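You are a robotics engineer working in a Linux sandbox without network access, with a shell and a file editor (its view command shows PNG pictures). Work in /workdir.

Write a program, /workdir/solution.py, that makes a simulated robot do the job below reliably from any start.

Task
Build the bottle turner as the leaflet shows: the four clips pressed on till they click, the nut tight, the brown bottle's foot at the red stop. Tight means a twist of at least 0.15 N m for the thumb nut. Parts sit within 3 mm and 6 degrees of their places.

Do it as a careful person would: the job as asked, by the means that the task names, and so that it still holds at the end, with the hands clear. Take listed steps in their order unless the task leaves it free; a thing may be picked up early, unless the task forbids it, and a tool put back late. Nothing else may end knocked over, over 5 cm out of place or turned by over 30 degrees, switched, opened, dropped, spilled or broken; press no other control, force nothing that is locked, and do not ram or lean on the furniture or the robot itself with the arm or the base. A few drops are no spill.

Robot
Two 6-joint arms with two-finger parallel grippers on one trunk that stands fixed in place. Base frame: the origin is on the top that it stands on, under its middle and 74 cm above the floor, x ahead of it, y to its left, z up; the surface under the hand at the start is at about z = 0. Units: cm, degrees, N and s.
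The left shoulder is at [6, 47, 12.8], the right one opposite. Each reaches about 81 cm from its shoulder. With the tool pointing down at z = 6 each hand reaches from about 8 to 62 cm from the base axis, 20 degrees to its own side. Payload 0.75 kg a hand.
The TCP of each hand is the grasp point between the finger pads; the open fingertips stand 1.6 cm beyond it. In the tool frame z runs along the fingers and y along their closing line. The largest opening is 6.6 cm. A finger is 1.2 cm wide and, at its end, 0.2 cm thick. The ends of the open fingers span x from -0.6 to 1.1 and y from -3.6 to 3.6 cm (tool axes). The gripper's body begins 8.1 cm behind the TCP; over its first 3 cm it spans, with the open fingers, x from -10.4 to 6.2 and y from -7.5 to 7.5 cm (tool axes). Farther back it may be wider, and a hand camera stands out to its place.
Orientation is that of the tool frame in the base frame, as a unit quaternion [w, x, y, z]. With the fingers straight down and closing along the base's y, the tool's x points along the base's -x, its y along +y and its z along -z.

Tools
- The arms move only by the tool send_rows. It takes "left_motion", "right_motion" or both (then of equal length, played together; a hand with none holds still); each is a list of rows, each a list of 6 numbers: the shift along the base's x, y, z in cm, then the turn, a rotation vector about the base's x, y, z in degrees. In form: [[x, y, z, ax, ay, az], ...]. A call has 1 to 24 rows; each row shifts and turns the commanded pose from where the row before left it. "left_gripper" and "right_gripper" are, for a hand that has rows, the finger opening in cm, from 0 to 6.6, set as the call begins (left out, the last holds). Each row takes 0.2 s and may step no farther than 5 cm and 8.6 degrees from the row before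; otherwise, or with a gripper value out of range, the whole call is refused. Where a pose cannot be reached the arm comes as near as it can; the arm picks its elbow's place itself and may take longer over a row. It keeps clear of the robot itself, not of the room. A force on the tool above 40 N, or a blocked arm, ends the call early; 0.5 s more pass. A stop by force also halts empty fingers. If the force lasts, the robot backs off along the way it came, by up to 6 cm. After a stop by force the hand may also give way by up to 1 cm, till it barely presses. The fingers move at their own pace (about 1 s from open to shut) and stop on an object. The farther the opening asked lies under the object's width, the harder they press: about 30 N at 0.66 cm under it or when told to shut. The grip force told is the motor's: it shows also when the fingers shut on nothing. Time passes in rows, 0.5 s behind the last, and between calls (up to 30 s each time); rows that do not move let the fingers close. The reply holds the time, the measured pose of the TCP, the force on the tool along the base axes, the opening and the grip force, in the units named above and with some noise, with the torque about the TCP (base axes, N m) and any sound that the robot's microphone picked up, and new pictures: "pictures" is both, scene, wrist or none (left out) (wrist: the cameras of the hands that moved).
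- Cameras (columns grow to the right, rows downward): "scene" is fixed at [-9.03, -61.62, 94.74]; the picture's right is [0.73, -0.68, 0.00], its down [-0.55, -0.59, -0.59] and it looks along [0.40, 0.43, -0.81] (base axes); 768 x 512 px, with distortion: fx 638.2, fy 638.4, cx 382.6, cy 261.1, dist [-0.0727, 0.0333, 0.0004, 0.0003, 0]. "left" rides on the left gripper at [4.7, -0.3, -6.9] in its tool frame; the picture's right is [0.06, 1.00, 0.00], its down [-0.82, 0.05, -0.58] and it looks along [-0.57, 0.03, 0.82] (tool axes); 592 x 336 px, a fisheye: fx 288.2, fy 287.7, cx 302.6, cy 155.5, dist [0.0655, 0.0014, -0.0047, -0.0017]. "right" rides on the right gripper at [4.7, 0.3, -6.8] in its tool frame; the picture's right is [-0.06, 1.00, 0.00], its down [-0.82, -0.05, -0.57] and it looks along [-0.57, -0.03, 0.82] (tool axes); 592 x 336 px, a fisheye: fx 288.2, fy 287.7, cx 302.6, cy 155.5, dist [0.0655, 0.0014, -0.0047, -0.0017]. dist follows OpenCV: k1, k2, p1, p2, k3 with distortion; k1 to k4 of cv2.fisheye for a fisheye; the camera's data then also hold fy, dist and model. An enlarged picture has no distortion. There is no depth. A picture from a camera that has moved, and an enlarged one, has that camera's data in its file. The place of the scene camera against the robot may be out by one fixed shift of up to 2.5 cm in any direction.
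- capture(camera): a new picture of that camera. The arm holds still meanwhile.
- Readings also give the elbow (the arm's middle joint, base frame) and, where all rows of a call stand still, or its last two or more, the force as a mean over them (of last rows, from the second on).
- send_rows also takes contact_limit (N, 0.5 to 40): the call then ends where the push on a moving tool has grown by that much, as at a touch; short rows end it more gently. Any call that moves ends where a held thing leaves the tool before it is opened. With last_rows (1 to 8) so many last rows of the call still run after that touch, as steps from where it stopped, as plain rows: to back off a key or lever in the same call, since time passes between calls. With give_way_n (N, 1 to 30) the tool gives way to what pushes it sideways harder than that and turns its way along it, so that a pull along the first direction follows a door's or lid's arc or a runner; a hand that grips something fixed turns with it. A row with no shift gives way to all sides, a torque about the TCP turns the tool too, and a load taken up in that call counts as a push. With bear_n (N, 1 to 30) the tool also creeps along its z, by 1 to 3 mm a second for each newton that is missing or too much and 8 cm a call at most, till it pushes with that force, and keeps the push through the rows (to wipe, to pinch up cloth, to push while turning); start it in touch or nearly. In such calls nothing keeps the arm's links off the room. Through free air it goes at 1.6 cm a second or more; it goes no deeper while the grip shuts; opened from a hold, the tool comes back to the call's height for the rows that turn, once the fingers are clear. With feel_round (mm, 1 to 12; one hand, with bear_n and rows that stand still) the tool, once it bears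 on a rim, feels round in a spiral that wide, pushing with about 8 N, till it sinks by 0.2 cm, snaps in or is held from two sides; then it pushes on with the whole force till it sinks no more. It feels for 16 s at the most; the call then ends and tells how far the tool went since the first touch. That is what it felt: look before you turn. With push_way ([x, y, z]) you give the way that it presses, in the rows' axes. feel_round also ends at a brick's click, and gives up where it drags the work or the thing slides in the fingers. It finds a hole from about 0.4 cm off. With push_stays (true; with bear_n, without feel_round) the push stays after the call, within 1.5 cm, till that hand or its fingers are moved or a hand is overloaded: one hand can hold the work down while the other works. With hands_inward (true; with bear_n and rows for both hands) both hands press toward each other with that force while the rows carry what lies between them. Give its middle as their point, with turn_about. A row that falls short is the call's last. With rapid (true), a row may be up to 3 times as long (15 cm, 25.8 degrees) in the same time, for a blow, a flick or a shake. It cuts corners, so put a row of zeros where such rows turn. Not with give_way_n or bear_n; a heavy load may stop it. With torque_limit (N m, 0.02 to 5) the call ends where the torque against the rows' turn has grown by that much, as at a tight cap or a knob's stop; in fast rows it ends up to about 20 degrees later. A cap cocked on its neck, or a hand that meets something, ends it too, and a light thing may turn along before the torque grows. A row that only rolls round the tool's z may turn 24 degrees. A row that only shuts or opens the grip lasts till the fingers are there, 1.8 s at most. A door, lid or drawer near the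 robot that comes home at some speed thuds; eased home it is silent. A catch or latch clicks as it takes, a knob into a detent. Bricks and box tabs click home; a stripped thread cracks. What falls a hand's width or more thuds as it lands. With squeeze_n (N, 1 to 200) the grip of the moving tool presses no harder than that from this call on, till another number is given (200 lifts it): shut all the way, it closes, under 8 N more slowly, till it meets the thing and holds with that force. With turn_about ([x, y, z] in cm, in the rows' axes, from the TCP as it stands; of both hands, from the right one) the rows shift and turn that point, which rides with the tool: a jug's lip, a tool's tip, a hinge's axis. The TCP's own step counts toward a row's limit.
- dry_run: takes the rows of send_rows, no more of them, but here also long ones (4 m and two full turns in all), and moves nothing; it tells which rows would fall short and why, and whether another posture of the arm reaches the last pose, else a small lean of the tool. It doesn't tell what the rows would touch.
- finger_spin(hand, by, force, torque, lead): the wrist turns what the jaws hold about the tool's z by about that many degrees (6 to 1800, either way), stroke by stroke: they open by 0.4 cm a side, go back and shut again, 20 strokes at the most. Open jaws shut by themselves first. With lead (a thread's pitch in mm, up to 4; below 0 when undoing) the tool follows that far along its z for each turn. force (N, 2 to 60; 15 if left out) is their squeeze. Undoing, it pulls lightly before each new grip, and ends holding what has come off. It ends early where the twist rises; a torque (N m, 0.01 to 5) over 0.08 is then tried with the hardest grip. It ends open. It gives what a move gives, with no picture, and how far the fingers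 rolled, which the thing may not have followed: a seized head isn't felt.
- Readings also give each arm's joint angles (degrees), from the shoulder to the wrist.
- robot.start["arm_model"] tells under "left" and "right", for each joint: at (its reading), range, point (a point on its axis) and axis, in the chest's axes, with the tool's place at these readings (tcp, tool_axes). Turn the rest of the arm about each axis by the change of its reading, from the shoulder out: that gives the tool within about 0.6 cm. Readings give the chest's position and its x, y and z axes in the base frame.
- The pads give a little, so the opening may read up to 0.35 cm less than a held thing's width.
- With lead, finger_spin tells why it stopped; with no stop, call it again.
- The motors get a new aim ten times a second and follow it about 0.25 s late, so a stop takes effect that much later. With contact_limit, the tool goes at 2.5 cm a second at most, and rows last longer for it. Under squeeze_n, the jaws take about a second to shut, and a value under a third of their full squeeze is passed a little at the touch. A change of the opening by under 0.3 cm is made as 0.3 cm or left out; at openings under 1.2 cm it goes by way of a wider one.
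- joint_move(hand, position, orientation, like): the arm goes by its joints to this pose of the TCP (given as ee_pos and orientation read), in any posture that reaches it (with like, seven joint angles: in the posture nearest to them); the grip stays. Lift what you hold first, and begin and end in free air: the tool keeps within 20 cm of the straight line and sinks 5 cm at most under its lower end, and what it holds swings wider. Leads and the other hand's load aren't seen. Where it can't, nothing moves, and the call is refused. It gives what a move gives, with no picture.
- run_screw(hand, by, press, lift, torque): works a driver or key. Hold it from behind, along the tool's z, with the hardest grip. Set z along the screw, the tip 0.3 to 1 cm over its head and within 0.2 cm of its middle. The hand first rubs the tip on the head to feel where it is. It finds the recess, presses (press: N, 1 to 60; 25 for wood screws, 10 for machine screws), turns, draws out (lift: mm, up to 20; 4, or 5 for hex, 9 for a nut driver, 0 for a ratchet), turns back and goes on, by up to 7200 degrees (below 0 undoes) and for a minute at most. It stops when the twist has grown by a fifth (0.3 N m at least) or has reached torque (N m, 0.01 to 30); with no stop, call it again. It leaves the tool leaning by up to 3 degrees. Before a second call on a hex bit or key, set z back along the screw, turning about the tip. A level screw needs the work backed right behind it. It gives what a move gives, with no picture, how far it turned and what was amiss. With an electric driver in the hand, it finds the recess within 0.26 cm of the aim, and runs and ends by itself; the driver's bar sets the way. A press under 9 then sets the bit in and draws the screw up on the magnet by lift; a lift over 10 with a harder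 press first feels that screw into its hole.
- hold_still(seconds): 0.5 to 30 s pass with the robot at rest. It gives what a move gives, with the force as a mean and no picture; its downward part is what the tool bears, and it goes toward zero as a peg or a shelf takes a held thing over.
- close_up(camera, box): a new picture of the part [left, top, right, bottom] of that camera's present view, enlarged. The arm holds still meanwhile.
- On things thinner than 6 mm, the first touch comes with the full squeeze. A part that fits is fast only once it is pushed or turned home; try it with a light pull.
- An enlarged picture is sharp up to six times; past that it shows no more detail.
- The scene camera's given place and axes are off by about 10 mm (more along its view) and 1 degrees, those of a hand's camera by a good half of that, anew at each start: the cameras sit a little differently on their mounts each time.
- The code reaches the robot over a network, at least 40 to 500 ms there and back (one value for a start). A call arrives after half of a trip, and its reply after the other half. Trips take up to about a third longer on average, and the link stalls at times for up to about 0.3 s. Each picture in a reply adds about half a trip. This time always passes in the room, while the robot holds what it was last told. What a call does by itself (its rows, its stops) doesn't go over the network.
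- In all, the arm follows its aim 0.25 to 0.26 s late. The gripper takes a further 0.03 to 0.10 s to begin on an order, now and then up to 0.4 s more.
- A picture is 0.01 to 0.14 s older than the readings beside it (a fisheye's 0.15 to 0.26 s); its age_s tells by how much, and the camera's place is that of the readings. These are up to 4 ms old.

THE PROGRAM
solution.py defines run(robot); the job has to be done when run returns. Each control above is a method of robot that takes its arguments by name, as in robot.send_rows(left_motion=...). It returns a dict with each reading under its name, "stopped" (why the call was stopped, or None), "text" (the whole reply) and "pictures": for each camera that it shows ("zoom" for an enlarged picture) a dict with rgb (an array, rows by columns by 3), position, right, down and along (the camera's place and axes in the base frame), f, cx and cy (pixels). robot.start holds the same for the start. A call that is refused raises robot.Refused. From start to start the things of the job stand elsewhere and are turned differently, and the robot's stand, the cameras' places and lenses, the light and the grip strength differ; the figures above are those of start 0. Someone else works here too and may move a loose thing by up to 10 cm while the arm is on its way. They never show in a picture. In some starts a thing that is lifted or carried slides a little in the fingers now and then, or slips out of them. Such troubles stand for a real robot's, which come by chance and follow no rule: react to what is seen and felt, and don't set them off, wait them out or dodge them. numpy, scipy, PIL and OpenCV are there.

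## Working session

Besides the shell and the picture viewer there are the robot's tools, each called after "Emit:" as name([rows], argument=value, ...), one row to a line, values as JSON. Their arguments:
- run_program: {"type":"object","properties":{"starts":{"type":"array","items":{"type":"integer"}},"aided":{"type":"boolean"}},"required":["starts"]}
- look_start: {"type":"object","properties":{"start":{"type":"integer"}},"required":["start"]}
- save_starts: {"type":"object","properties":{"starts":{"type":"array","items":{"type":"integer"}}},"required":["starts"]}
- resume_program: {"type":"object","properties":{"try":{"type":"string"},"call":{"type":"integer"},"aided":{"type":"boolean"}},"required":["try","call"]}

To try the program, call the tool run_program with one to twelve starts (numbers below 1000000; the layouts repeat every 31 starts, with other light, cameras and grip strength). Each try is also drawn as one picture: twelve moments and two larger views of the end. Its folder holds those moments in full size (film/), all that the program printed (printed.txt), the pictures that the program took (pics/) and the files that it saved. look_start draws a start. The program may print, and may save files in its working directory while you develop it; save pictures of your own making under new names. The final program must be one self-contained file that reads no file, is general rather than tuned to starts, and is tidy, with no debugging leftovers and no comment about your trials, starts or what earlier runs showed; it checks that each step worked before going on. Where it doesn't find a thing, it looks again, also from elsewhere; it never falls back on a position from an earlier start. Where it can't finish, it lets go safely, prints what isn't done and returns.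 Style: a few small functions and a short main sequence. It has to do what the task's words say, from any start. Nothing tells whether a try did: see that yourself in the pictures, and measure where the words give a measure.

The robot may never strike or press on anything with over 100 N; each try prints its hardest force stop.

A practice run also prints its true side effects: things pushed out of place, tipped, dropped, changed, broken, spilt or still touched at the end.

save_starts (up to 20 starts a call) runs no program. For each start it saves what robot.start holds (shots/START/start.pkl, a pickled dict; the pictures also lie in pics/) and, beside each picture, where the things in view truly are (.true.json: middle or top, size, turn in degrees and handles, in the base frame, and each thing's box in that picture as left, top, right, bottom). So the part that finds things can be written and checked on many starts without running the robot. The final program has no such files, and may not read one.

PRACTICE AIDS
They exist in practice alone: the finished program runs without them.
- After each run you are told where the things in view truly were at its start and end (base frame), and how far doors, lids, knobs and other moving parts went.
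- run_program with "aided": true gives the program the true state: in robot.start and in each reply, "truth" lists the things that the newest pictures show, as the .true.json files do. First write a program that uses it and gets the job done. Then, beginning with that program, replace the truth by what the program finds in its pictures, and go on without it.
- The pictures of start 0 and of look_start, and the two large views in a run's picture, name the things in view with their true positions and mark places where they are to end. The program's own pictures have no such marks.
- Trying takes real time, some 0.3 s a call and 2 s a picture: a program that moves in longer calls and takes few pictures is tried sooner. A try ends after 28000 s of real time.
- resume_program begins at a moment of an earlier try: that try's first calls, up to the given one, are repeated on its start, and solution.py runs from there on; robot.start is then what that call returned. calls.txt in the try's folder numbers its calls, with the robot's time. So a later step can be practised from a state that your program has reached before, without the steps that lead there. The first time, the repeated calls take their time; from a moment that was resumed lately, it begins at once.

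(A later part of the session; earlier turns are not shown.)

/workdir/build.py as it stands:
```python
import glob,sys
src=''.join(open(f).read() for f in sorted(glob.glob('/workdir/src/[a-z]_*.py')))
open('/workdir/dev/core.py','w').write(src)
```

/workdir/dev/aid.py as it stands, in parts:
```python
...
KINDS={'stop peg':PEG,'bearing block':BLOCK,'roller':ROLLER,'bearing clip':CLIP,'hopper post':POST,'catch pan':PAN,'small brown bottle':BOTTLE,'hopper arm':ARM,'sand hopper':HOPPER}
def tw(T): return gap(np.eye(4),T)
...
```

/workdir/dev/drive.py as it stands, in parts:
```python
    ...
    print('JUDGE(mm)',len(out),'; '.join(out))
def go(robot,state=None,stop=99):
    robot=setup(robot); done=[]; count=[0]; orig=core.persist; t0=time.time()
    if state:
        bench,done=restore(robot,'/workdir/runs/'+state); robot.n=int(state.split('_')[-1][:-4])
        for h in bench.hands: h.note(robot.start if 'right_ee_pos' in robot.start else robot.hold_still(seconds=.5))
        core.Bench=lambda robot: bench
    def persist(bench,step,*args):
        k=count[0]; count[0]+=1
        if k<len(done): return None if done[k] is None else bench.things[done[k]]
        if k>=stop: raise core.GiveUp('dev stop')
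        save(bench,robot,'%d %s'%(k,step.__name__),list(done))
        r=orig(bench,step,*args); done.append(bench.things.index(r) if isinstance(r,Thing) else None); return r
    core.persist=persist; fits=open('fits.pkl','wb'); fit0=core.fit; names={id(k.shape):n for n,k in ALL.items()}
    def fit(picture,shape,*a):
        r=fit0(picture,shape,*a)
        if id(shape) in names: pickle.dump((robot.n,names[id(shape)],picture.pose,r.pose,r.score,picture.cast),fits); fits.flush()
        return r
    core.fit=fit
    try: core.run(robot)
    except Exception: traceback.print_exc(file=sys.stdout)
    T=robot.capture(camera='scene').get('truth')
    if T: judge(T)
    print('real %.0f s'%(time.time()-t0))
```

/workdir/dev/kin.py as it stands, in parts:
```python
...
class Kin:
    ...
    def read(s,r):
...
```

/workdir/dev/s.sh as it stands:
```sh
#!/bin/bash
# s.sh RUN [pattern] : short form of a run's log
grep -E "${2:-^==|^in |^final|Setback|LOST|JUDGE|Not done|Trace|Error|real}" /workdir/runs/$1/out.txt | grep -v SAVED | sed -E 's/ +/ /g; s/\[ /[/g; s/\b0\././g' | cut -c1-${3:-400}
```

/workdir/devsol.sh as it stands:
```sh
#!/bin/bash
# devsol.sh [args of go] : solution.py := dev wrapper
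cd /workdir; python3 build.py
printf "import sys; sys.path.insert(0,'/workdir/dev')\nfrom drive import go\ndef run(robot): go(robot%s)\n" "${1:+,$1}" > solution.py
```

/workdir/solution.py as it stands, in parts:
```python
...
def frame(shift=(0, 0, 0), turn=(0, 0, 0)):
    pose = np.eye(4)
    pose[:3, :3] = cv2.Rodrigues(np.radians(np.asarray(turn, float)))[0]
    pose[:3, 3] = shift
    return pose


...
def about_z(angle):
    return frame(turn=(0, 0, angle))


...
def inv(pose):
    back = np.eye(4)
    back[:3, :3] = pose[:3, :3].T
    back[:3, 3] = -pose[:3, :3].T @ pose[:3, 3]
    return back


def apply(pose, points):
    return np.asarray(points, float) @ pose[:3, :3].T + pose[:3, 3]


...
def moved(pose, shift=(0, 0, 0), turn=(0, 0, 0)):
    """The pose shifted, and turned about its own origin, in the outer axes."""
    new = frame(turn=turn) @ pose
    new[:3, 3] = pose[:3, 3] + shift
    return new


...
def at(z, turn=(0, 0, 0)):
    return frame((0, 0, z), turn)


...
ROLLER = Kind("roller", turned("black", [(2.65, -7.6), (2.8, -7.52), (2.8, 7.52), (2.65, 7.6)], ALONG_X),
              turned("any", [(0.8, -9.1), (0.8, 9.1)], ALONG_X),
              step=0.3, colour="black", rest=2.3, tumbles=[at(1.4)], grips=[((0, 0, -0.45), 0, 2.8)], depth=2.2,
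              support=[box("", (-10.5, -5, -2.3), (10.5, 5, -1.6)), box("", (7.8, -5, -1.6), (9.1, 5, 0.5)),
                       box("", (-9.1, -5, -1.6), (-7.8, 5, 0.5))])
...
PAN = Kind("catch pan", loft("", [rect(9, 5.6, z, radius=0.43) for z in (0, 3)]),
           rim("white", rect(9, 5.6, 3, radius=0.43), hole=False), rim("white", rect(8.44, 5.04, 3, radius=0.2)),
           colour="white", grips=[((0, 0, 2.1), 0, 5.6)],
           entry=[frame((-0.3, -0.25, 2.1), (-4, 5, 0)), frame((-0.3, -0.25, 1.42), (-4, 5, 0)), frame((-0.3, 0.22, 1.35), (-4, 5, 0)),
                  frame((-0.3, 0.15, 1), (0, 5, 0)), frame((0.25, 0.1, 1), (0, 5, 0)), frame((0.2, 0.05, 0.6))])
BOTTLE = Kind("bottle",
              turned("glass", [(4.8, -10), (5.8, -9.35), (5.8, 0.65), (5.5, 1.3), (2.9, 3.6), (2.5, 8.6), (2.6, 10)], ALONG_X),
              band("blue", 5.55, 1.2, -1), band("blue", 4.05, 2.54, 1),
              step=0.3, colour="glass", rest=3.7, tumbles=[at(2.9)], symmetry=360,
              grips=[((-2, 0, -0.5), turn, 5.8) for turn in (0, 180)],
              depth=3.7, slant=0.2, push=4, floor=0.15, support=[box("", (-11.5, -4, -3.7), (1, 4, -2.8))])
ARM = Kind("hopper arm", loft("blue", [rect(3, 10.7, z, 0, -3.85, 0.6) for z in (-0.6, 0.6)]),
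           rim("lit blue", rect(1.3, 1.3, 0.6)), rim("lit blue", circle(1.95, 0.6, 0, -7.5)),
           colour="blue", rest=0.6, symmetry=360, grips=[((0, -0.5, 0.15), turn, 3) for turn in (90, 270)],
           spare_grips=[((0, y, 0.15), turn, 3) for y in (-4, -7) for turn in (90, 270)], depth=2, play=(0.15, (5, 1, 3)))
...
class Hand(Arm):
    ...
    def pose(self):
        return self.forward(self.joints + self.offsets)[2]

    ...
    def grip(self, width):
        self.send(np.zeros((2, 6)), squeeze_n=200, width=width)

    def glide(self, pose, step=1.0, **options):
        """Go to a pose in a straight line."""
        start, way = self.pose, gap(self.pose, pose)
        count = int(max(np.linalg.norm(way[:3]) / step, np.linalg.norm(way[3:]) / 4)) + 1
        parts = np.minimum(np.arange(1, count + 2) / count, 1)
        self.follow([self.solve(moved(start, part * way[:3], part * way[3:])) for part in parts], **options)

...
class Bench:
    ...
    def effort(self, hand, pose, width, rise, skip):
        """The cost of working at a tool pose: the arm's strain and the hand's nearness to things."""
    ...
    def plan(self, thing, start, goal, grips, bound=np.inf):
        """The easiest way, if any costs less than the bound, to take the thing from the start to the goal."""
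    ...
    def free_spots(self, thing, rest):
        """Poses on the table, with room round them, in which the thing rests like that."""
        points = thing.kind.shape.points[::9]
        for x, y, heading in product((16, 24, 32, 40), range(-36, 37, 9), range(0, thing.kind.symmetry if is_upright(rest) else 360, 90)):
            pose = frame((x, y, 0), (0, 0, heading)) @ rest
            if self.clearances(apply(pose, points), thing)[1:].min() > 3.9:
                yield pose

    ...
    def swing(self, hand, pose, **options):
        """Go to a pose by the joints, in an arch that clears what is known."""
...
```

Emit:
run_program(starts=[100,101])

```text
start 100: the program ran to its end; ended at 1502 s after 850 calls; force stops 0; side effects: none; picture: runs/042_start100/film.png
truly, at the start (base frame, cm): turner base middle [34.5, -5.3, 2.3], turned -80.0 degrees; bearing block middle [19.1, 25.2, 2.5], turned -96.0 degrees; bearing block middle [31.8, 20.4, 2.5], turned -94.0 degrees; bearing block middle [35.4, 28.2, 2.5], turned -61.0 degrees; bearing block middle [31.7, 14.3, 2.5], turned -98.0 degrees; roller middle [45.5, 27.8, 2.3], turned -97.0 degrees; roller middle [51.9, 27.0, 2.3], turned -97.0 degrees; small brown bottle middle [45.9, -43.7, 3.7], turned -88.0 degrees; stop peg middle [35.9, -31.0, 4.7], turned 82.0 degrees; hopper post middle [35.0, -37.6, 7.2], turned -98.0 degrees; hopper arm middle [26.1, -47.4, 0.6], turned -174.0 degrees; sand hopper middle [33.9, -45.3, 3.7], turned 82.0 degrees; catch pan middle [15.2, -21.8, 1.5], turned -66.0 degrees; bearing clip middle [14.8, 35.8, 0.7], turned -118.0 degrees; bearing clip middle [12.4, 26.3, 0.7], turned -79.0 degrees; bearing clip middle [29.6, 24.5, 0.7],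 turned -61.0 degrees
truly, at the end (base frame, cm): turner base middle [34.5, -5.3, 2.3], turned -80.0 degrees; bearing block middle [32.8, 8.0, 3.7], turned -80.0 degrees; bearing block middle [27.6, 7.0, 3.7], turned -80.0 degrees; bearing block middle [35.8, -8.5, 3.7], turned -80.0 degrees; bearing block middle [30.6, -9.5, 3.7], turned -80.0 degrees; roller middle [34.4, -0.3, 5.4], turned -80.0 degrees; roller middle [29.0, -1.2, 5.4], turned -80.0 degrees; small brown bottle middle [32.5, -5.5, 8.7], turned -79.0 degrees; stop peg middle [30.6, 5.2, 5.4], turned 161.0 degrees; hopper post middle [41.2, -12.1, 7.9], turned -80.0 degrees; hopper arm middle [37.4, -12.7, 13.3], turned -81.0 degrees; sand hopper middle [33.7, -13.4, 14.5], turned 119.0 degrees; catch pan middle [34.4, -15.5, 2.7], turned -80.0 degrees; bearing clip middle [35.8, -8.5, 6.0], turned -80.0 degrees; bearing clip middle [30.5, -9.5, 6.0], turned -81.0 degrees; bearing clip middle [27.6, 7.0, 6.0], turned -80.0 degrees
Setback: the hand was held up on its way.

start 101: the program ran to its end; ended at 1488 s after 954 calls; force stops 0; side effects: none; picture: runs/042_start101/film.png
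truly, at the start (base frame, cm): turner base middle [32.2, 4.6, 2.3], turned -73.0 degrees; bearing block middle [19.2, 46.0, 2.5], turned -118.0 degrees; bearing block middle [32.0, 37.9, 2.5], turned -74.0 degrees; bearing block middle [30.1, 32.0, 2.5], turned -100.0 degrees; bearing block middle [33.2, 28.6, 2.5], turned -96.0 degrees; roller middle [39.7, 34.9, 2.3], turned -95.0 degrees; roller middle [46.1, 34.4, 2.3], turned -95.0 degrees; small brown bottle middle [51.2, -32.4, 3.7], turned -84.0 degrees; stop peg middle [34.9, -23.8, 4.7], turned 80.0 degrees; hopper post middle [33.7, -30.4, 7.2], turned -100.0 degrees; hopper arm middle [22.5, -26.4, 0.6], turned 168.0 degrees; sand hopper middle [32.4, -38.1, 3.7], turned 80.0 degrees; catch pan middle [13.6, -10.2, 1.5], turned -101.0 degrees; bearing clip middle [31.4, 47.9, 0.7], turned -55.0 degrees; bearing clip middle [23.3, 38.6, 0.7], turned -67.0 degrees; bearing clip middle [21.9, 30.7, 0.7], turned -85.0 degrees
truly, at the end (base frame, cm): turner base middle [32.2, 4.6, 2.3], turned -73.0 degrees; bearing block middle [23.9, 16.1, 3.7], turned 106.0 degrees; bearing block middle [33.8, 1.5, 3.7], turned -73.0 degrees; bearing block middle [28.6, 0.0, 3.8], turned -74.0 degrees; bearing block middle [29.0, 17.6, 3.7], turned -73.0 degrees; roller middle [31.5, 9.5, 5.4], turned -73.0 degrees; roller middle [26.2, 7.9, 5.4], turned -74.0 degrees; small brown bottle middle [30.2, 4.1, 8.6], turned -73.0 degrees; stop peg middle [27.1, 14.6, 5.4], turned 145.0 degrees; hopper post middle [39.6, -1.4, 7.9], turned -73.0 degrees; hopper arm middle [35.8, -2.4, 13.3], turned -75.0 degrees; sand hopper middle [32.2, -3.4, 14.5], turned 125.0 degrees; catch pan middle [33.2, -5.6, 2.7], turned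 -73.0 degrees; bearing clip middle [28.5, -0.1, 6.1], turned -72.0 degrees; bearing clip middle [33.9, 1.5, 6.0], turned -72.0 degrees; bearing clip middle [29.0, 17.6, 6.0], turned -73.0 degrees
Setback: the bearing block didn't go in.
```

View /workdir/runs/042_start101/film.png

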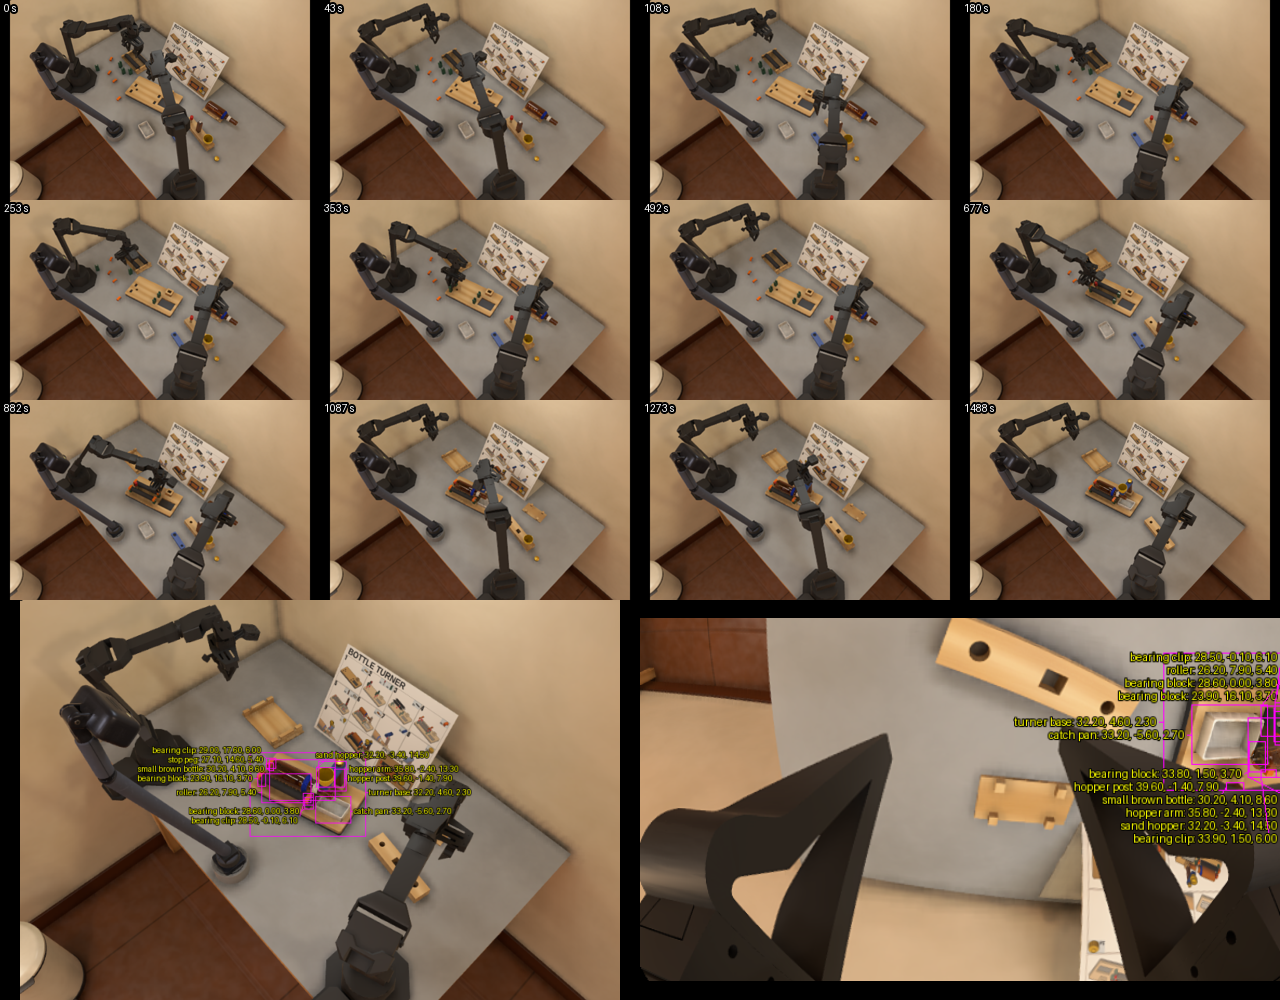

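```bash
cd /workdir; cp solution.py tmp/solution_042.py; ls runs/042_start100; cat runs/042_start100/printed.txt | head; grep -n -i "heard\|stop" runs/042_start100/calls.txt | head -20; sed -n 1,5p runs/042_start100/calls.txt | cut -c1-300
```

```text
calls.txt
film
film.png
pics
printed.txt
solution.py
Setback: the hand was held up on its way.
1 0.9 s joint_move
2 5.6 s send_rows
3 6.6 s joint_move
4 9.1 s send_rows
5 9.3 s close_up
```

```bash
cd /workdir; python3 - <<'EOF'
s=open('dev/drive.py').read()
s=s.replace("def go(robot,state=None,stop=99):","""def drop(robot,bench,plan,mode,rng):
    h=plan.hand; th=h.load
    if mode=='lie':
        spots=sorted(bench.free_spots(th,at(th.kind.rests[0][2,3])),key=lambda s:np.linalg.norm(s[:2,3]-th.pose[:2,3])+rng.uniform(0,12))
        for k in range(400):
            a=rng.uniform(0,2*np.pi); s=spots[min(k//12,len(spots)-1)]
            P=moved(frame(s[:3,3])@about_z(rng.uniform(-180,180))@at(0),(0,0,0),rng.uniform(35,60)*np.array([np.cos(a),np.sin(a),0])*(.3 if th.kind in(PAN,ARM,BOTTLE,ROLLER) else 1))
            P[2,3]+=2.5-apply(P,th.kind.shape.points)[:,2].min()
            if bench.effort(h,P@inv(h.hold),6.6,1,th)<2.5: break
        bench.swing(h,moved(P,(0,0,3))@inv(h.hold)); h.glide(P@inv(h.hold))
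    print('== DROP',mode,th.kind.name,tw(h.pose@h.hold),robot.n)
    robot.send_rows(**{h.side+'_motion':[[0]*6]*3,h.side+'_gripper':6.6}); robot.send_rows(**{h.side+'_motion':[[0,0,2,0,0,0]]*5}); h.command=moved(h.command,(0,0,10))
    T=robot.capture(camera='scene').get('truth') or []; p=(h.pose@h.hold)[:2,3]
    for t in sorted([t for t in T if KINDS.get(t['name']) is th.kind],key=lambda t:np.linalg.norm(t['centre'][:2]-p))[:1]: print('== FELL',t['name'],t['centre'],t['yaw'],t['tilt'])
    h.grip(0)
def go(robot,state=None,stop=99,drops={}):
    start=int(os.getcwd().split('start')[-1]); todo=dict(drops.get(start,{})); take0=core.take; rng=np.random.default_rng(start)
    def take(bench,plan):
        take0(bench,plan)
        if count[0]-1 in todo: drop(robot,bench,plan,todo.pop(count[0]-1),rng)
    core.take=take""")
open('dev/drive.py','w').write(s)
EOF
./devsol.sh "drops={102:dict.fromkeys([2,3,6,7,9,11,17,18,19,20,21,22],'lie'),103:dict.fromkeys([2,4,6,8,9,13,17,18,19,20,21,22],'lift')}"; cat solution.py
```

```text
import sys; sys.path.insert(0,'/workdir/dev')
from drive import go
def run(robot): go(robot,drops={102:dict.fromkeys([2,3,6,7,9,11,17,18,19,20,21,22],'lie'),103:dict.fromkeys([2,4,6,8,9,13,17,18,19,20,21,22],'lift')})
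```

Emit:
run_program(starts=[102,103,100,101], aided=true)

```text
start 102: the program ran to its end; ended at 772 s after 347 calls; force stops 0; side effects: none; picture: runs/043_start102/film.png
truly, at the start (base frame, cm): turner base middle [30.8, 7.3, 2.3], turned -78.0 degrees; bearing block middle [29.6, 46.5, 2.5], turned -75.0 degrees; bearing block middle [35.4, 33.1, 2.5], turned -119.0 degrees; bearing block middle [27.8, 30.5, 2.5], turned -86.0 degrees; bearing block middle [33.8, 27.5, 2.5], turned -95.0 degrees; roller middle [45.5, 37.4, 2.3], turned -66.0 degrees; roller middle [51.3, 40.0, 2.3], turned -66.0 degrees; small brown bottle middle [50.9, -33.6, 3.7], turned -75.0 degrees; stop peg middle [36.8, -19.0, 4.7], turned 88.0 degrees; hopper post middle [36.6, -25.7, 7.2], turned -92.0 degrees; hopper arm middle [28.2, -38.3, 0.6], turned -154.0 degrees; sand hopper middle [36.3, -33.5, 3.7], turned 88.0 degrees; catch pan middle [18.9, -24.2, 1.5], turned -92.0 degrees; bearing clip middle [17.6, 32.1, 0.7], turned -91.0 degrees; bearing clip middle [14.4, 37.6, 0.7], turned -72.0 degrees; bearing clip middle [28.4, 37.7, 0.7], turned -110.0 degrees
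truly, at the end (base frame, cm): turner base middle [30.9, 7.3, 2.3], turned -78.0 degrees; bearing block middle [23.5, 19.4, 3.7], turned 102.0 degrees; bearing block middle [27.1, 3.0, 3.7], turned 102.0 degrees; bearing block middle [28.6, 20.5, 3.7], turned -78.0 degrees; bearing block middle [32.2, 4.1, 3.7], turned -78.0 degrees; roller middle [45.5, 37.4, 2.3], turned -66.0 degrees; roller middle [51.3, 40.0, 2.3], turned -66.0 degrees; small brown bottle middle [50.9, -33.6, 3.7], turned -75.0 degrees; stop peg middle [7.3, 1.6, 0.8], turned -34.0 degrees; hopper post middle [36.5, -25.7, 7.2], turned -91.0 degrees; hopper arm middle [28.2, -38.3, 0.6], turned -154.0 degrees; sand hopper middle [36.3, -33.5, 3.7], turned 89.0 degrees; catch pan middle [18.9, -24.2, 1.5], turned -92.0 degrees; bearing clip middle [17.6, 32.1, 0.7], turned -91.0 degrees; bearing clip middle [14.4, 37.6, 0.7], turned -72.0 degrees; bearing clip middle [28.4, 37.7, 0.7], turned -110.0 degrees

start 103: the program ran to its end; ended at 1557 s after 794 calls; force stops 3, the hardest at 45 N; side effects: none; picture: runs/043_start103/film.png
truly, at the start (base frame, cm): turner base middle [31.4, 7.9, 2.3], turned -97.0 degrees; bearing block middle [31.6, 45.2, 2.5], turned -65.0 degrees; bearing block middle [31.3, 38.5, 2.5], turned -109.0 degrees; bearing block middle [29.8, 31.1, 2.5], turned -97.0 degrees; bearing block middle [32.8, 27.7, 2.5], turned -85.0 degrees; roller middle [40.2, 37.8, 2.3], turned -85.0 degrees; roller middle [46.6, 38.4, 2.3], turned -85.0 degrees; small brown bottle middle [44.3, -31.9, 3.7], turned -103.0 degrees; stop peg middle [33.3, -23.0, 4.7], turned 94.0 degrees; hopper post middle [33.8, -29.7, 7.2], turned -86.0 degrees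; hopper arm middle [25.3, -28.4, 0.6], turned -165.0 degrees; sand hopper middle [34.3, -37.5, 3.7], turned 94.0 degrees; catch pan middle [15.4, -12.3, 1.5], turned -67.0 degrees; bearing clip middle [18.2, 38.2, 0.7], turned -115.0 degrees; bearing clip middle [18.5, 28.4, 0.7], turned -89.0 degrees; bearing clip middle [23.4, 35.2, 0.7], turned -105.0 degrees
truly, at the end (base frame, cm): turner base middle [31.4, 7.9, 2.3], turned -97.0 degrees; bearing block middle [31.6, 4.5, 3.7], turned -97.0 degrees; bearing block middle [28.5, 21.8, 3.7], turned 83.0 degrees; bearing block middle [33.6, 21.2, 3.7], turned -97.0 degrees; bearing block middle [26.4, 5.2, 3.7], turned -97.0 degrees; roller middle [32.5, 12.7, 5.4], turned -97.0 degrees; roller middle [27.5, 13.5, 5.4], turned -97.0 degrees; small brown bottle middle [44.3, -31.9, 3.7], turned -103.0 degrees; stop peg middle [30.8, 19.1, 5.4], turned 152.0 degrees; hopper post middle [33.8, -29.7, 7.2], turned -86.0 degrees; hopper arm middle [25.3, -28.4, 0.6], turned -165.0 degrees; sand hopper middle [34.3, -37.5, 3.7], turned 94.0 degrees; catch pan middle [15.4, -12.3, 1.5], turned -67.0 degrees; bearing clip middle [26.4, 5.2, 6.0], turned 83.0 degrees; bearing clip middle [28.5, 21.8, 6.0], turned -97.0 degrees; bearing clip middle [33.6, 21.2, 6.0], turned 83.0 degrees

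start 100: the program ran to its end; ended at 1445 s after 822 calls; force stops 0; side effects: none; picture: runs/043_start100/film.png
truly, at the start (base frame, cm): turner base middle [34.5, -5.3, 2.3], turned -80.0 degrees; bearing block middle [19.1, 25.2, 2.5], turned -96.0 degrees; bearing block middle [31.8, 20.4, 2.5], turned -94.0 degrees; bearing block middle [35.4, 28.2, 2.5], turned -61.0 degrees; bearing block middle [31.7, 14.3, 2.5], turned -98.0 degrees; roller middle [45.5, 27.8, 2.3], turned -97.0 degrees; roller middle [51.9, 27.0, 2.3], turned -97.0 degrees; small brown bottle middle [45.9, -43.7, 3.7], turned -88.0 degrees; stop peg middle [35.9, -31.0, 4.7], turned 82.0 degrees; hopper post middle [35.0, -37.6, 7.2], turned -98.0 degrees; hopper arm middle [26.1, -47.4, 0.6], turned -174.0 degrees; sand hopper middle [33.9, -45.3, 3.7], turned 82.0 degrees; catch pan middle [15.2, -21.8, 1.5], turned -66.0 degrees; bearing clip middle [14.8, 35.8, 0.7], turned -118.0 degrees; bearing clip middle [12.4, 26.3, 0.7], turned -79.0 degrees; bearing clip middle [29.6, 24.5, 0.7], turned -61.0 degrees
truly, at the end (base frame, cm): turner base middle [34.5, -5.3, 2.3], turned -80.0 degrees; bearing block middle [32.8, 8.0, 3.7], turned -79.0 degrees; bearing block middle [27.6, 7.0, 3.7], turned -80.0 degrees; bearing block middle [35.9, -8.5, 3.8], turned -80.0 degrees; bearing block middle [30.6, -9.5, 3.7], turned -80.0 degrees; roller middle [34.4, -0.3, 5.4], turned -79.0 degrees; roller middle [29.0, -1.2, 5.4], turned -80.0 degrees; small brown bottle middle [32.6, -5.6, 8.7], turned -79.0 degrees; stop peg middle [30.6, 5.2, 5.4], turned 160.0 degrees; hopper post middle [41.3, -12.0, 7.9], turned -80.0 degrees; hopper arm middle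 [37.4, -12.7, 13.3], turned -81.0 degrees; sand hopper middle [33.7, -13.3, 14.5], turned 121.0 degrees; catch pan middle [34.4, -15.5, 2.7], turned -80.0 degrees; bearing clip middle [36.0, -8.5, 6.1], turned -80.0 degrees; bearing clip middle [30.6, -9.5, 6.0], turned -81.0 degrees; bearing clip middle [27.6, 7.0, 6.0], turned -80.0 degrees

start 101: the program ran to its end; ended at 1382 s after 847 calls; force stops 0; side effects: none; picture: runs/043_start101/film.png
truly, at the start (base frame, cm): turner base middle [32.2, 4.6, 2.3], turned -73.0 degrees; bearing block middle [19.2, 46.0, 2.5], turned -118.0 degrees; bearing block middle [32.0, 37.9, 2.5], turned -74.0 degrees; bearing block middle [30.1, 32.0, 2.5], turned -100.0 degrees; bearing block middle [33.2, 28.6, 2.5], turned -96.0 degrees; roller middle [39.7, 34.9, 2.3], turned -95.0 degrees; roller middle [46.1, 34.4, 2.3], turned -95.0 degrees; small brown bottle middle [51.2, -32.4, 3.7], turned -84.0 degrees; stop peg middle [34.9, -23.8, 4.7], turned 80.0 degrees; hopper post middle [33.7, -30.4, 7.2], turned -100.0 degrees; hopper arm middle [22.5, -26.4, 0.6], turned 168.0 degrees; sand hopper middle [32.4, -38.1, 3.7], turned 80.0 degrees; catch pan middle [13.6, -10.2, 1.5], turned -101.0 degrees; bearing clip middle [31.4, 47.9, 0.7], turned -55.0 degrees; bearing clip middle [23.3, 38.6, 0.7], turned -67.0 degrees; bearing clip middle [21.9, 30.7, 0.7], turned -85.0 degrees
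truly, at the end (base frame, cm): turner base middle [32.2, 4.6, 2.3], turned -73.0 degrees; bearing block middle [23.9, 16.1, 3.7], turned -73.0 degrees; bearing block middle [33.8, 1.5, 3.7], turned -73.0 degrees; bearing block middle [28.7, 0.0, 3.7], turned -73.0 degrees; bearing block middle [29.0, 17.6, 3.7], turned -73.0 degrees; roller middle [31.4, 9.6, 5.4], turned -73.0 degrees; roller middle [26.3, 8.0, 5.4], turned -73.0 degrees; small brown bottle middle [30.2, 4.0, 8.7], turned -73.0 degrees; stop peg middle [27.1, 14.6, 5.4], turned 147.0 degrees; hopper post middle [39.6, -1.3, 7.9], turned -73.0 degrees; hopper arm middle [35.8, -2.4, 13.3], turned -75.0 degrees; sand hopper middle [32.2, -3.3, 14.5], turned 130.0 degrees; catch pan middle [33.2, -5.6, 2.7], turned -73.0 degrees; bearing clip middle [28.7, 0.0, 6.0], turned -73.0 degrees; bearing clip middle [33.8, 1.5, 6.0], turned -75.0 degrees; bearing clip middle [29.0, 17.6, 6.0], turned -73.0 degrees
```

```bash
cd /workdir; for s in 102 103; do echo "--- $s"; dev/s.sh 043_start$s "^== (DROP|FELL|set|take)|Setback|LOST|JUDGE|Not done|Trace|Error|real|^scan" 130; done; for s in 100 101; do echo "--- $s"; dev/s.sh 043_start$s "Setback|LOST|JUDGE|Not done|Trace|Error|real"; done
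```

```text
--- 102
scan 0 left 67.00999999999999 [0, 0, 0, 0, 0, 0, 0, 73, 63, 80, 82, 80, 85, 82, 77, 81, 84]
scan 1 right 67.00999999999999 [0, 75, 78, 66, 95, 73, 94, 73, 63, 80, 82, 80, 85, 82, 77, 81, 84]
scan 2 left 67.00999999999999 [0, 75, 78, 66, 95, 73, 94, 88, 84, 80, 82, 80, 85, 82, 77, 81, 84]
scan 3 right 67.00999999999999 [81, 99, 78, 66, 95, 73, 94, 88, 84, 80, 82, 80, 85, 82, 77, 81, 84]
== take bearing block left cost .0 lean 0 2.2 3.8000000000000003 [27.41 30.61 . ] 110.8 43
== DROP lie bearing block [15.95 8.92 3.47 -51.97 21.3 -132.06] 56
== FELL bearing block [15.8, 7.5, .7] -141.0 90
LOST bearing block [16.12 8.92 11.8 ] None 
Setback: the bearing block slipped out of the fingers.
scan 0 left 67.00999999999999 [80, 82, 78, 85]
== take bearing block left cost .1 lean 0 2.2 3.8000000000000003 [33.39 27.5 . ] 167.4 64
== take bearing block left cost .1 lean 0 2.2 3.8000000000000003 [29.41 46.51 . ] 218.0 93
== DROP lie bearing block [16.02 .06 3.47 -57.8 21.52 -118.81] 107
== FELL bearing block [18.8, 2.3, .7] -156.0 90
LOST bearing block [16.27 -.05 11.38] None 
Setback: the bearing block slipped out of the fingers.
scan 0 right 67.00999999999999 [88, 64, 87]
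== take bearing block left cost .1 lean 0 2.2 3.8000000000000003 [34.69 32.25 . ] 265.4 118
== take bearing block left cost .7 lean -90 2.2 3.8000000000000003 [16.98 8.82 .7 ] 335.0 151
== set down bearing block [16. . .7]
== take bearing block left cost 3.3 lean -35 2.2 3.8000000000000003 [16. . .7] 379.8 173
Setback: the bearing block isn't where it was.
scan 0 right 67.00999999999999 [75, 76]
== take bearing block left cost 5.9 lean -41 2.2 3.8000000000000003 [13.44 1.08 .7 ] 402.3 185
== take bearing block right cost .5 lean 90 2.2 3.8000000000000003 [16.47 .33 .7 ] 429.7 221
== set down bearing block [16. . .7]
== take bearing block left cost 4.2 lean -35 2.2 3.8000000000000003 [16. . .7] 497.5 245
== take stop peg right cost 1.4 lean 36 1.8 3.4000000000000004 [36.24 -19.18 .5 ] 544.9 278
== DROP lie stop peg [15.9 .13 3.03 7.94 57.88 -99.55] 294
== FELL stop peg [7.4, 1.5, .8] -34.0 88
LOST stop peg [15.69 -.22 11.17] None 
Setback: the stop peg slipped out of the fingers.
scan 0 right 67.00999999999999 [74]
Setback: no stop peg is found within reach.
scan 2 left 67.00999999999999 [47]
scan 3 right 67.00999999999999 [61]
Setback: no stop peg is found within reach.
scan 2 left 67.00999999999999 [46]
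scan 3 right 67.00999999999999 [60]
Setback: no stop peg is found within reach.
scan 2 left 67.00999999999999 [47]
scan 3 right 67.00999999999999 [64]
Setback: no stop peg is found within reach.
scan 2 left 67.00999999999999 [47]
scan 3 right 67.00999999999999 [63]
Setback: no stop peg is found within reach.
scan 2 left 67.00999999999999 [47]
scan 3 right 67.00999999999999 [64]
Setback: no stop peg is found within reach.
scan 2 left 67.00999999999999 [46]
scan 3 right 67.00999999999999 [62]
Setback: no stop peg is found within reach.
Not done: no stop peg is found within reach. Still to fit: bottle, hopper, stop peg, hopper post, hopper arm, thumb nut, catch pan
JUDGE(mm) 15 bloc 0,-1,0 y0 t0; bloc 0,-0,0 y0 t0; bloc 0,-1,0 y0 t0; bloc 0,0,0 y0 t0; roll -214,199,-31 y12 t11 !!; roll -227,26
real 606 s
--- 103
scan 0 left 66.49000000000001 [0, 0, 0, 0, 0, 0, 0, 76, 62, 80, 81, 65, 0, 73, 81, 80, 87]
scan 1 right 66.49000000000001 [0, 71, 75, 70, 94, 60, 87, 76, 62, 80, 81, 65, 0, 73, 81, 80, 87]
scan 2 left 66.99000000000001 [0, 71, 75, 70, 94, 60, 87, 79, 79, 80, 81, 65, 72, 73, 81, 80, 87]
scan 3 right 66.99000000000001 [73, 88, 75, 70, 94, 60, 87, 79, 79, 80, 81, 65, 72, 73, 81, 80, 87]
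== take bearing block left cost .1 lean 0 1.4 3.0 [31.86 38.27 . ] 118.3 48
== DROP lift bearing block [31.73 38.35 4.1 .63 -.54 -109.05] 57
== FELL bearing block [28.2, 40.7, .7] -9.0 90
LOST bearing block [31.78 38.12 13.97] None 
Setback: the bearing block slipped out of the fingers.
scan 0 left 66.99000000000001 [80, 86, 87, 72]
== take bearing block left cost .1 lean 0 1.4 3.0 [32.17 45.22 . ] 159.3 65
== take bearing block left cost .1 lean 0 2.2 3.8000000000000003 [33.28 27.65 . ] 210.6 95
== take bearing block left cost .1 lean 0 1.4 3.0 [30.41 30.89 . ] 258.6 128
== DROP lift bearing block [30.31 31.35 3.99 .4 .16 -97.01] 138
== FELL bearing block [29.9, 31.3, 2.5] -97.0 0
LOST bearing block [30.37 30.65 14.01] None 
Setback: the bearing block slipped out of the fingers.
scan 0 left 66.99000000000001 [79, 87]
== take bearing block left cost .1 lean 0 1.4 3.0 [30.4 31.29 . ] 285.3 146
== take bearing block left cost .5 lean -90 2.2 3.8000000000000003 [31.1 40.1 .7] 327.8 174
== set down bearing block [16. . .7]
== take bearing block left cost 2.7 lean -35 2.2 3.8000000000000003 [16. . .7] 363.7 194
== take stop peg right cost 3.3 lean 42 1.8 3.4000000000000004 [33.59 -22.94 .5 ] 128.6 229
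== DROP lift stop peg [33.74 -22.97 4.4 -.41 .51 4.33] 240
== FELL stop peg [33.2, -23.0, 4.7] 92.0 0
LOST stop peg [33.93 -22.72 14.22] None 
Setback: the stop peg slipped out of the fingers.
scan 0 right 66.99000000000001 [74]
== take stop peg right cost 3.3 lean 42 1.8 3.4000000000000004 [33.56 -22.94 .5 ] 452.8 247
== take roller left cost .3 lean 0 2.8 4.4 [40.73 37.73 2.3 ] 427.2 297
== take roller left cost .3 lean 0 2.8 4.4 [47.1 38.31 2.3 ] 573.6 333
== DROP lift roller [46.81 38.47 6.45 -.03 .11 -85.05] 342
== FELL roller [46.4, 38.4, 2.3] -85.0 11
LOST roller [47.31 38.41 16.86] None 
Setback: the roller slipped out of the fingers.
scan 0 left 66.99000000000001 [86]
== take roller left cost .3 lean 0 2.8 4.4 [47.02 38.41 2.3 ] 603.2 351
== take clip left cost 2.0 lean 12 2.9 4.5 [14.19 25.19 . ] 647.0 385
== DROP lift clip [14.48 25.45 3.89 -.54 -.64 -81.45] 394
== FELL bearing clip [18.5, 28.4, .7] -89.0 0
LOST clip [14.5 24.99 14.03] None 
Setback: the clip slipped out of the fingers.
scan 0 left 66.99000000000001 [74, 81, 94, 87]
== take clip left cost 1.9 lean 12 2.9 4.5 [19.09 28.23 . ] 674.0 402
== take clip left cost 2.3 lean -6 2.9 4.5 [23.97 35.01 . ] 750.6 443
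== take clip left cost 1.2 lean -12 1.4 3.0 [18.86 38.04 . ] 822.5 489
== DROP lift clip [18.76 38.14 3.68 .05 .32 -114.88] 498
== FELL bearing clip [17.0, 38.8, .7] -93.0 0
LOST clip [18.95 37.9 13.84] None heard: snap
Setback: the clip slipped out of the fingers.
scan 0 left 66.99000000000001 [85, 94]
== take clip left cost 1.7 lean -17 1.4 3.0 [17.5 38.65 . ] 859.0 506
== set down clip [16. 9. .]
== take clip left cost 1.0 lean 0 2.9 4.5 [16. 9. .] 913.2 525
== take clip left cost 3.3 lean -54 1.4 3.9 [14.34 24.34 1.4 ] 968.3 565
Setback: the hand was held up on its way.
== take clip left cost 9.1 lean 29 1.4 3.9 [14.63 24.74 1.33] 1020.0 577
Setback: the hand was held up on its way.
Setback: no clip is found within reach.
scan 0 left 66.99000000000001 [94]
== take clip left cost 3.3 lean -54 1.4 3.9 [14.33 24.35 1.4 ] 1112.8 595
== set down clip [16. 18. 1.45]
== take clip left cost 3.3 lean -30 1.4 3.9 [16. 18. 1.45] 1180.7 617
== set down clip [16. 18. .]
== take clip left cost 1.1 lean 0 2.9 4.5 [16. 18. .] 1220.5 636
Setback: the clip didn't stay in its place.
== take clip left cost 1.0 lean 0 2.9 4.5 [32.26 4.38 5.7 ] 1269.6 669
Setback: the clip can't be brought to its place as it is held.
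Setback: the clip didn't stay in its place.
scan 0 left 66.99000000000001 [65]
== take clip right cost 2.3 lean -30 1.4 3.0 [45.12 -62.94 1.45] 533.0 737
Setback: the clip isn't where it was.
scan 0 right 66.99000000000001 [0]
scan 1 right 66.99000000000001 [0]
scan 2 left 66.99000000000001 [0]
scan 3 right 66.99000000000001 [46]
scan 4 left 66.99000000000001 [46]
scan 5 right 66.99000000000001 [46]
scan 6 left 66.99000000000001 [46]
scan 7 right 66.99000000000001 [46]
scan 8 left 66.99000000000001 [66]
== take clip right cost 2.6 lean -54 1.4 3.0 [48.19 -62.26 1.4 ] 1488.0 777
Setback: the fingers missed the clip.
Not done: the fingers missed the clip. Still to fit: bottle, hopper, hopper post, hopper arm, thumb nut, catch pan, clip
JUDGE(mm) 15 bloc -0,0,-0 y0 t0; bloc -0,0,-0 y0 t0; bloc -1,-0,-0 y0 t0; bloc -1,-0,-0 y0 t0; roll 1,-1,-0 y0 t11; roll -1,0,-0 y
real 1317 s
--- 100
JUDGE(mm) 15 bloc 0,0,0 y1 t0; bloc 1,-1,0 y0 t0; bloc -0,2,1 y0 t4; bloc 1,0,0 y0 t0; roll 1,2,0 y1 t16; roll 0,-1,0 y0 t10; bott 0,1,0 y1 t3; peg -0,-0,0 t0; post -0,0,0 y0 t1; arm -0,-1,-1 y-1 t1; hopp -1,-2,-1 t1; pan 0,1,0 y0 t0; clip 0,3,0 y0 t4 !!; clip 1,0,-0 y-1 t0; clip 1,-1,-0 y0 t0
real 1175 s
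--- 101
LOST thumb nut [30.74 -47.47 4.19] stopped in row 6 (right hand): the held thing left the tool; the commanded pose is now the measured one 
Setback: the thumb nut slipped out of the fingers.
JUDGE(mm) 15 bloc -0,0,-0 y0 t0; bloc 0,0,-0 y0 t0; bloc -0,-1,-0 y0 t0; bloc 0,1,-0 y0 t0; roll -0,1,-0 y0 t11; roll 0,-0,-0 y0 t11; bott 0,-1,0 y0 t3; peg -1,0,-0 t0; post 0,-1,-0 y0 t1; arm -1,-3,-1 y-2 t1; hopp -2,-3,-1 t1 !!; pan 0,-0,-0 y0 t0; clip -0,-1,-1 y0 t0; clip 0,0,-1 y-2 t0; clip 0,1,-1 y0 t0
real 1141 s
```

```bash
cd /workdir; for f in runs/03[6-9]*/out.txt runs/04*/out.txt; do grep -h JUDGE $f | python3 -c "
import sys,re
for l in sys.stdin:
    p=l.split('; ')
    q=[x.strip() for x in p if re.match('(post|arm|hopp|bott)',x) or ('!!' in x and x.startswith(('clip','roll')))]
    if any(len(x)>26 for x in q): continue
    print('$f'.split('/')[1][:12],' | '.join(q))
"; done; grep -h "square up" runs/038*/out.txt runs/043*/out.txt | tr '\n' ' ' | cut -c1-600
```

```text
036_start25 bott 2,0,-1 y0 t1 | post 1,-2,-0 y0 t1 | arm -1,-3,-1 y-3 t1 !! | hopp -2,-4,-1 t1 !!
036_start4 bott -1,1,0 y0 t4 | post 1,-1,0 y-1 t1 | arm -0,-1,0 y-2 t1 | hopp -2,-0,-1 t1
036_start42 bott 2,-1,-1 y0 t6 | post -0,-1,0 y0 t1 | arm -2,-2,-1 y-2 t1 | hopp -2,-1,-1 t1
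036_start5 bott 0,1,-1 y1 t4 | post -0,-1,0 y0 t1 | arm -1,-1,-1 y-1 t1 | hopp -1,-1,-1 t1 | clip -1,4,0 y1 t4 !!
036_start52 bott 0,1,0 y1 t2 | post -0,-1,0 y0 t1 | arm -1,-1,-1 y0 t1 | hopp -2,-2,-1 t1
038_start62 bott -1,-0,0 y1 t2 | post 1,-1,0 y0 t1 | arm -1,-2,-1 y-2 t1 | hopp -1,-2,-1 t1
038_start70 bott -2,-0,-1 y0 t3 | post 1,-2,-0 y0 t1 | arm -1,-3,-1 y-2 t1 | hopp -1,-3,-1 t1 !!
038_start72 bott -2,1,-1 y0 t3 | post 0,-2,-0 y0 t1 | arm -0,-3,-1 y-1 t1 !! | hopp -1,-3,-1 t1
038_start74 bott -1,0,0 y1 t4 | post 0,-1,0 y0 t1 | arm -0,-2,-1 y-1 t1 | hopp -1,-1,-1 t1
038_start77 bott -1,1,0 y0 t3 | post 0,-1,0 y0 t1 | arm -0,-2,-1 y-1 t1 | hopp -0,-2,-1 t1
038_start79 bott -2,-1,0 y0 t1 | post 0,-2,0 y0 t1 | arm 0,-3,-4 y0 t7 !! | hopp 374,14,-109 t0 !! | clip -1,-3,0 y-1 t3 !!
038_start80 bott 2,-1,0 y0 t1 | post 0,-1,0 y0 t1 | arm 1,-3,-4 y0 t7 !! | hopp 345,-82,-109 t0 !!
038_start82 bott -0,-0,-1 y0 t1 | post 0,-1,0 y0 t1 | arm -1,-3,-1 y-2 t1 !! | hopp -1,-3,-1 t1 !! | clip -0,4,0 y0 t4 !!
038_start84 bott 2,-0,0 y0 t3 | post -0,-2,0 y0 t1 | arm -0,-2,-1 y-1 t1 | hopp -1,-3,-1 t1
038_start86 bott -1,1,0 y1 t1 | post -0,-1,0 y0 t1 | arm -0,-1,-1 y-1 t1 | hopp -1,-2,-1 t1 | clip 1,3,0 y0 t4 !!
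038_start88 bott 0,0,0 y1 t4 | post -1,-2,-0 y0 t1 | arm -0,-2,-1 y0 t1 | hopp -0,-3,-1 t1 !!
039_start79 bott -2,-1,0 y0 t1 | post 0,-2,0 y0 t1 | arm 0,-3,-4 y0 t7 !! | hopp 374,14,-109 t0 !! | clip -1,-3,0 y-1 t3 !!
040_start79 bott -2,0,-1 y0 t1 | post 0,-1,0 y1 t0 | arm 1,-0,0 y0 t0 | hopp 374,14,-109 t0 !! | clip -1,-3,-0 y-1 t3 !!
041_start76 bott 249,356,-50 y23 t0 !! | post 255,120,-7 y27 t0 !! | arm 250,27,-128 y-5 t0 !! | hopp 325,230,-109 t0 !!
043_start100 bott 0,1,0 y1 t3 | post -0,0,0 y0 t1 | arm -0,-1,-1 y-1 t1 | hopp -1,-2,-1 t1 | clip 0,3,0 y0 t4 !!
043_start101 bott 0,-1,0 y0 t3 | post 0,-1,-0 y0 t1 | arm -1,-3,-1 y-2 t1 | hopp -2,-3,-1 t1 !!
043_start103 bott 380,197,-50 y-6 t0 !! | post 292,15,-7 y11 t0 !! | arm 290,-33,-128 y22 t0 !! | hopp 369,104,-109 t0 !!
  square up 0.2635724497027423   square up 0.17852894574270478   square up 0.04543264695480266   square up 0.2699990188556265   square up 0.01463233937182642   square up 0.3032210761471572   square up 0.059523145824321194   square up 0.130071190082086   square up -0.008182149385871284   square up 0.04846632931147792   square up 0.2647918512532161 
```

```bash
cd /workdir; awk '/SAVED 55[0-9]|SAVED 56/{f=1} f' runs/043_start103/out.txt | sed -E 's/ +/ /g; s/\[ /[/g; s/\b0\././g' | grep -v "^held\|^base\|^host\|  sink\|hover" | cut -c1-150 | sed -n 1,75p
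```

```text
== SAVED 552 14 press 950.7 533.0
== press left cost 1.0 lean 0 552
 touch [.02 .07 .08 .18 -.1 .19]
 press 8 [-. .02 -.02] [-.49 -.01 -.14] [3.3, -9.9, 9.1] 
 press 16 [.01 .02 -.01] [-.08 .08 . ] [-2.0, 3.3, 10.3] 
 press 22 [-.03 .03 -.1 ] [-.08 .08 .01] [-.8, -1.0, 14.5] heard: snap
== SAVED 565 15 mount 968.3 533.0
== take clip left cost 3.3 lean -54 1.4 3.9 [14.34 24.34 1.4 ] 968.3 565
see .71 .59 207 [.32 .4 -.11 .3 .16 1.25]
 settle 1 [.06 .17 -.08]
see .73 .59 248 [-.04 . .05 .22 -.13 .04]
 settle 1 [.07 .01 .02]
Setback: the hand was held up on its way.
== take clip left cost 9.1 lean 29 1.4 3.9 [14.63 24.74 1.33] 1020.0 577
see .69 .59 254 [-.22 -.19 -.26 .09 .09 -1. ]
 settle 1 [-.04 -.19 -.1 ]
see .66 .54 314 [-. .05 .05 -.38 .2 -.38]
 settle 1 [-.01 .02 -.11]
Setback: the hand was held up on its way.
Setback: no clip is found within reach.
scan 0 left 66.99000000000001 [94]
== take clip left cost 3.3 lean -54 1.4 3.9 [14.33 24.35 1.4 ] 1112.8 595
see .72 .60 203 [.38 .37 -.12 .3 .18 1.35]
 settle 1 [-.09 -.07 .03]
see .73 .59 246 [-.06 .01 .04 .23 -.14 -.01]
 settle 1 [-.06 -.03 -.07]
 settle 3 [.18 .09 -.12]
grip 1.33 [-. .1 .22 -.25 .1 -.27]
== set down clip [16. 18. 1.45]
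 settle 1 [-.1 .2 -.19]
 sink 0 [-.05 .51 .09 .25 .16 -.14] [.2, -.9, 3.1] heard: snap
 sink 0 [-.01 .08 .18 -.34 -.1 .04] [-3.0, 6.3, 8.0] heard: snap
== take clip left cost 3.3 lean -30 1.4 3.9 [16. 18. 1.45] 1180.7 617
see .88 .70 233 [-.16 -.74 -.3 .3 -.15 -2.6 ]
 settle 1 [-.01 -.01 .1 ]
see .76 .59 309 [-.03 -.09 -.15 .08 -.18 .49]
 settle 1 [-.04 .06 .14]
 settle 1 [-.07 -.01 .04]
grip 1.31 [-.02 -.08 . .07 .07 .04]
== set down clip [16. 18. .]
 settle 1 [-.05 -.01 -.03]
 sink 0 [-.04 -.01 .43 .17 -.19 -.28] [.3, 6.4, 3.6] heard: snap
 sink 0 [-.09 .01 .08 .23 .44 -.05] [-.8, -.5, 4.3] heard: snap
== take clip left cost 1.1 lean 0 2.9 4.5 [16. 18. .] 1220.5 636
see .49 .44 258 [-.02 .02 -.07 .08 . 2. ]
 settle 2 [.01 -.09 .11]
see .58 .47 319 [-.04 -.05 -.32 .23 .04 -.19]
 settle 1 [.08 .01 -.2 ]
 settle 1 [-.07 -. -.12]
grip 2.78 [. -.07 .12 .11 .26 -.18]
== insert clip effort .8 646
 settle 3 [-.06 .07 .07]
 sink 0 [-.12 -.12 .93 -.28 .32 .19] [1.4, -2.0, 3.8] 
 sink 0 [-.1 -.11 .9 -.17 .27 .25] [-2.3, 4.4, .4] 
 sink 4 [-.04 -.16 .13 -.54 .2 .14] [5.5, -13.5, 10.1] 
in [-.1 -.06 .09 -.47 .41 .01]
final .80 .60 231 [-.06 -.02 .52 3.72 -.08 -.76] .67 [-.06 .2 .6 16.1 -.04 -1.25]
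final .70 .52 197 [-.13 -.06 .2 -8.57 -.34 -1.26] .63 [.09 -.08 .15 -11.62 -9.64 -1.49]
Setback: the clip didn't stay in its place.
== take clip left cost 1.0 lean 0 2.9 4.5 [32.26 4.38 5.7 ] 1269.6 669
see .49 .46 190 [-.3 .03 -.12 .15 -.06 -3.24]
 settle 2 [.13 .03 .07]
see .45 .43 233 [-.17 -.04 -.14 .06 -.01 -1.13]
 settle 1 [-.02 .02 -.16]
 settle 2 [-.09 .07 . ]
grip 2.86 [.05 -.11 .01 .18 -.01 .04]
== insert clip effort .9 680
 settle 0 [-.06 -.03 .06]
 sink 0 [.04 -.05 .97 -.36 .13 -.09] [-1.2, 1.1, 2.4] 
 sink 0 [-.02 -.1 .69 -.17 -. -.05] [7.9, -13.3, .0] 
 sink 0 [.02 -.03 .39 -.01 .02 -.02] [.8, -1.8, 3.0] 
 sink 0 [.03 -.03 .04 -. .03 .01] [1.5, -1.3, 4.5] 
in [.45 .06 .33 1.7 -24.87 .54]
Setback: the clip can't be brought to its place as it is held.
== insert clip effort .6 699
```

```bash
cd /workdir/dev; cat ov.py | head -30; grep -n close_up ../runs/043_start103/calls.txt | awk '{print $1}' | cut -d: -f1 | awk '$1>590 && $1<740' | tr '\n' ' '
```

```text
"""ov.py RUN call call ... : close-ups with the outlines of the fits that the program made on them (needs fits.pkl)"""
from aid import *
from tools import overlay,montage,load
run=sys.argv[1]; want=[int(a) for a in sys.argv[2:] if a.isdigit()]; crop=[a for a in sys.argv[2:] if a.startswith('c')]
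log={e[0]:e for e in load('../runs/'+run,False)}; F={}
with open('../runs/%s/fits.pkl'%run,'rb') as f:
    while True:
        try: n,name,cam,pose,score,cast=pickle.load(f)
        except Exception: break
        F.setdefault(n,{}); old=F[n].get(name)
        if old is None or score>old[2]+.07: F[n][name]=(cam,pose,score,cast)
ims=[];lab=[]
for n in want:
    while log[n][1]!='close_up': n+=1
    d=dict(log[n][3]['pictures']['zoom']); d['rgb']=cv2.imdecode(d['rgb'],1); fs=F.get(n,{})
    cam,_,_,cast=next(iter(fs.values())) if fs else (np.eye(4),0,0,(0,0)); P=Picture(d,cam,cast)
    items=[(ALL[k].shape,v[1]) for k,v in fs.items() if not(crop and k in('base','leaflet'))]
    ims.append(overlay(P,items,3,int(crop[0][1:])) if crop else overlay(P,items,1)); lab.append(str(n))
montage(ims,'../tmp/m.png',min(len(ims),4 if crop else 3),1 if crop else min(1,2.3/min(len(ims),3)),lab)
595 599 601 612 621 623 631 639 642 649 651 653 661 664 668 672 675 683 685 687 693 696 698 703 706 709 712 716 718 726 729 733 737 
```

```bash
cd /workdir/dev; python3 ov.py 043_start103 601 612 621 623 631 639 642 649 661 664 668 693 c100
```

```text
(no output)
```

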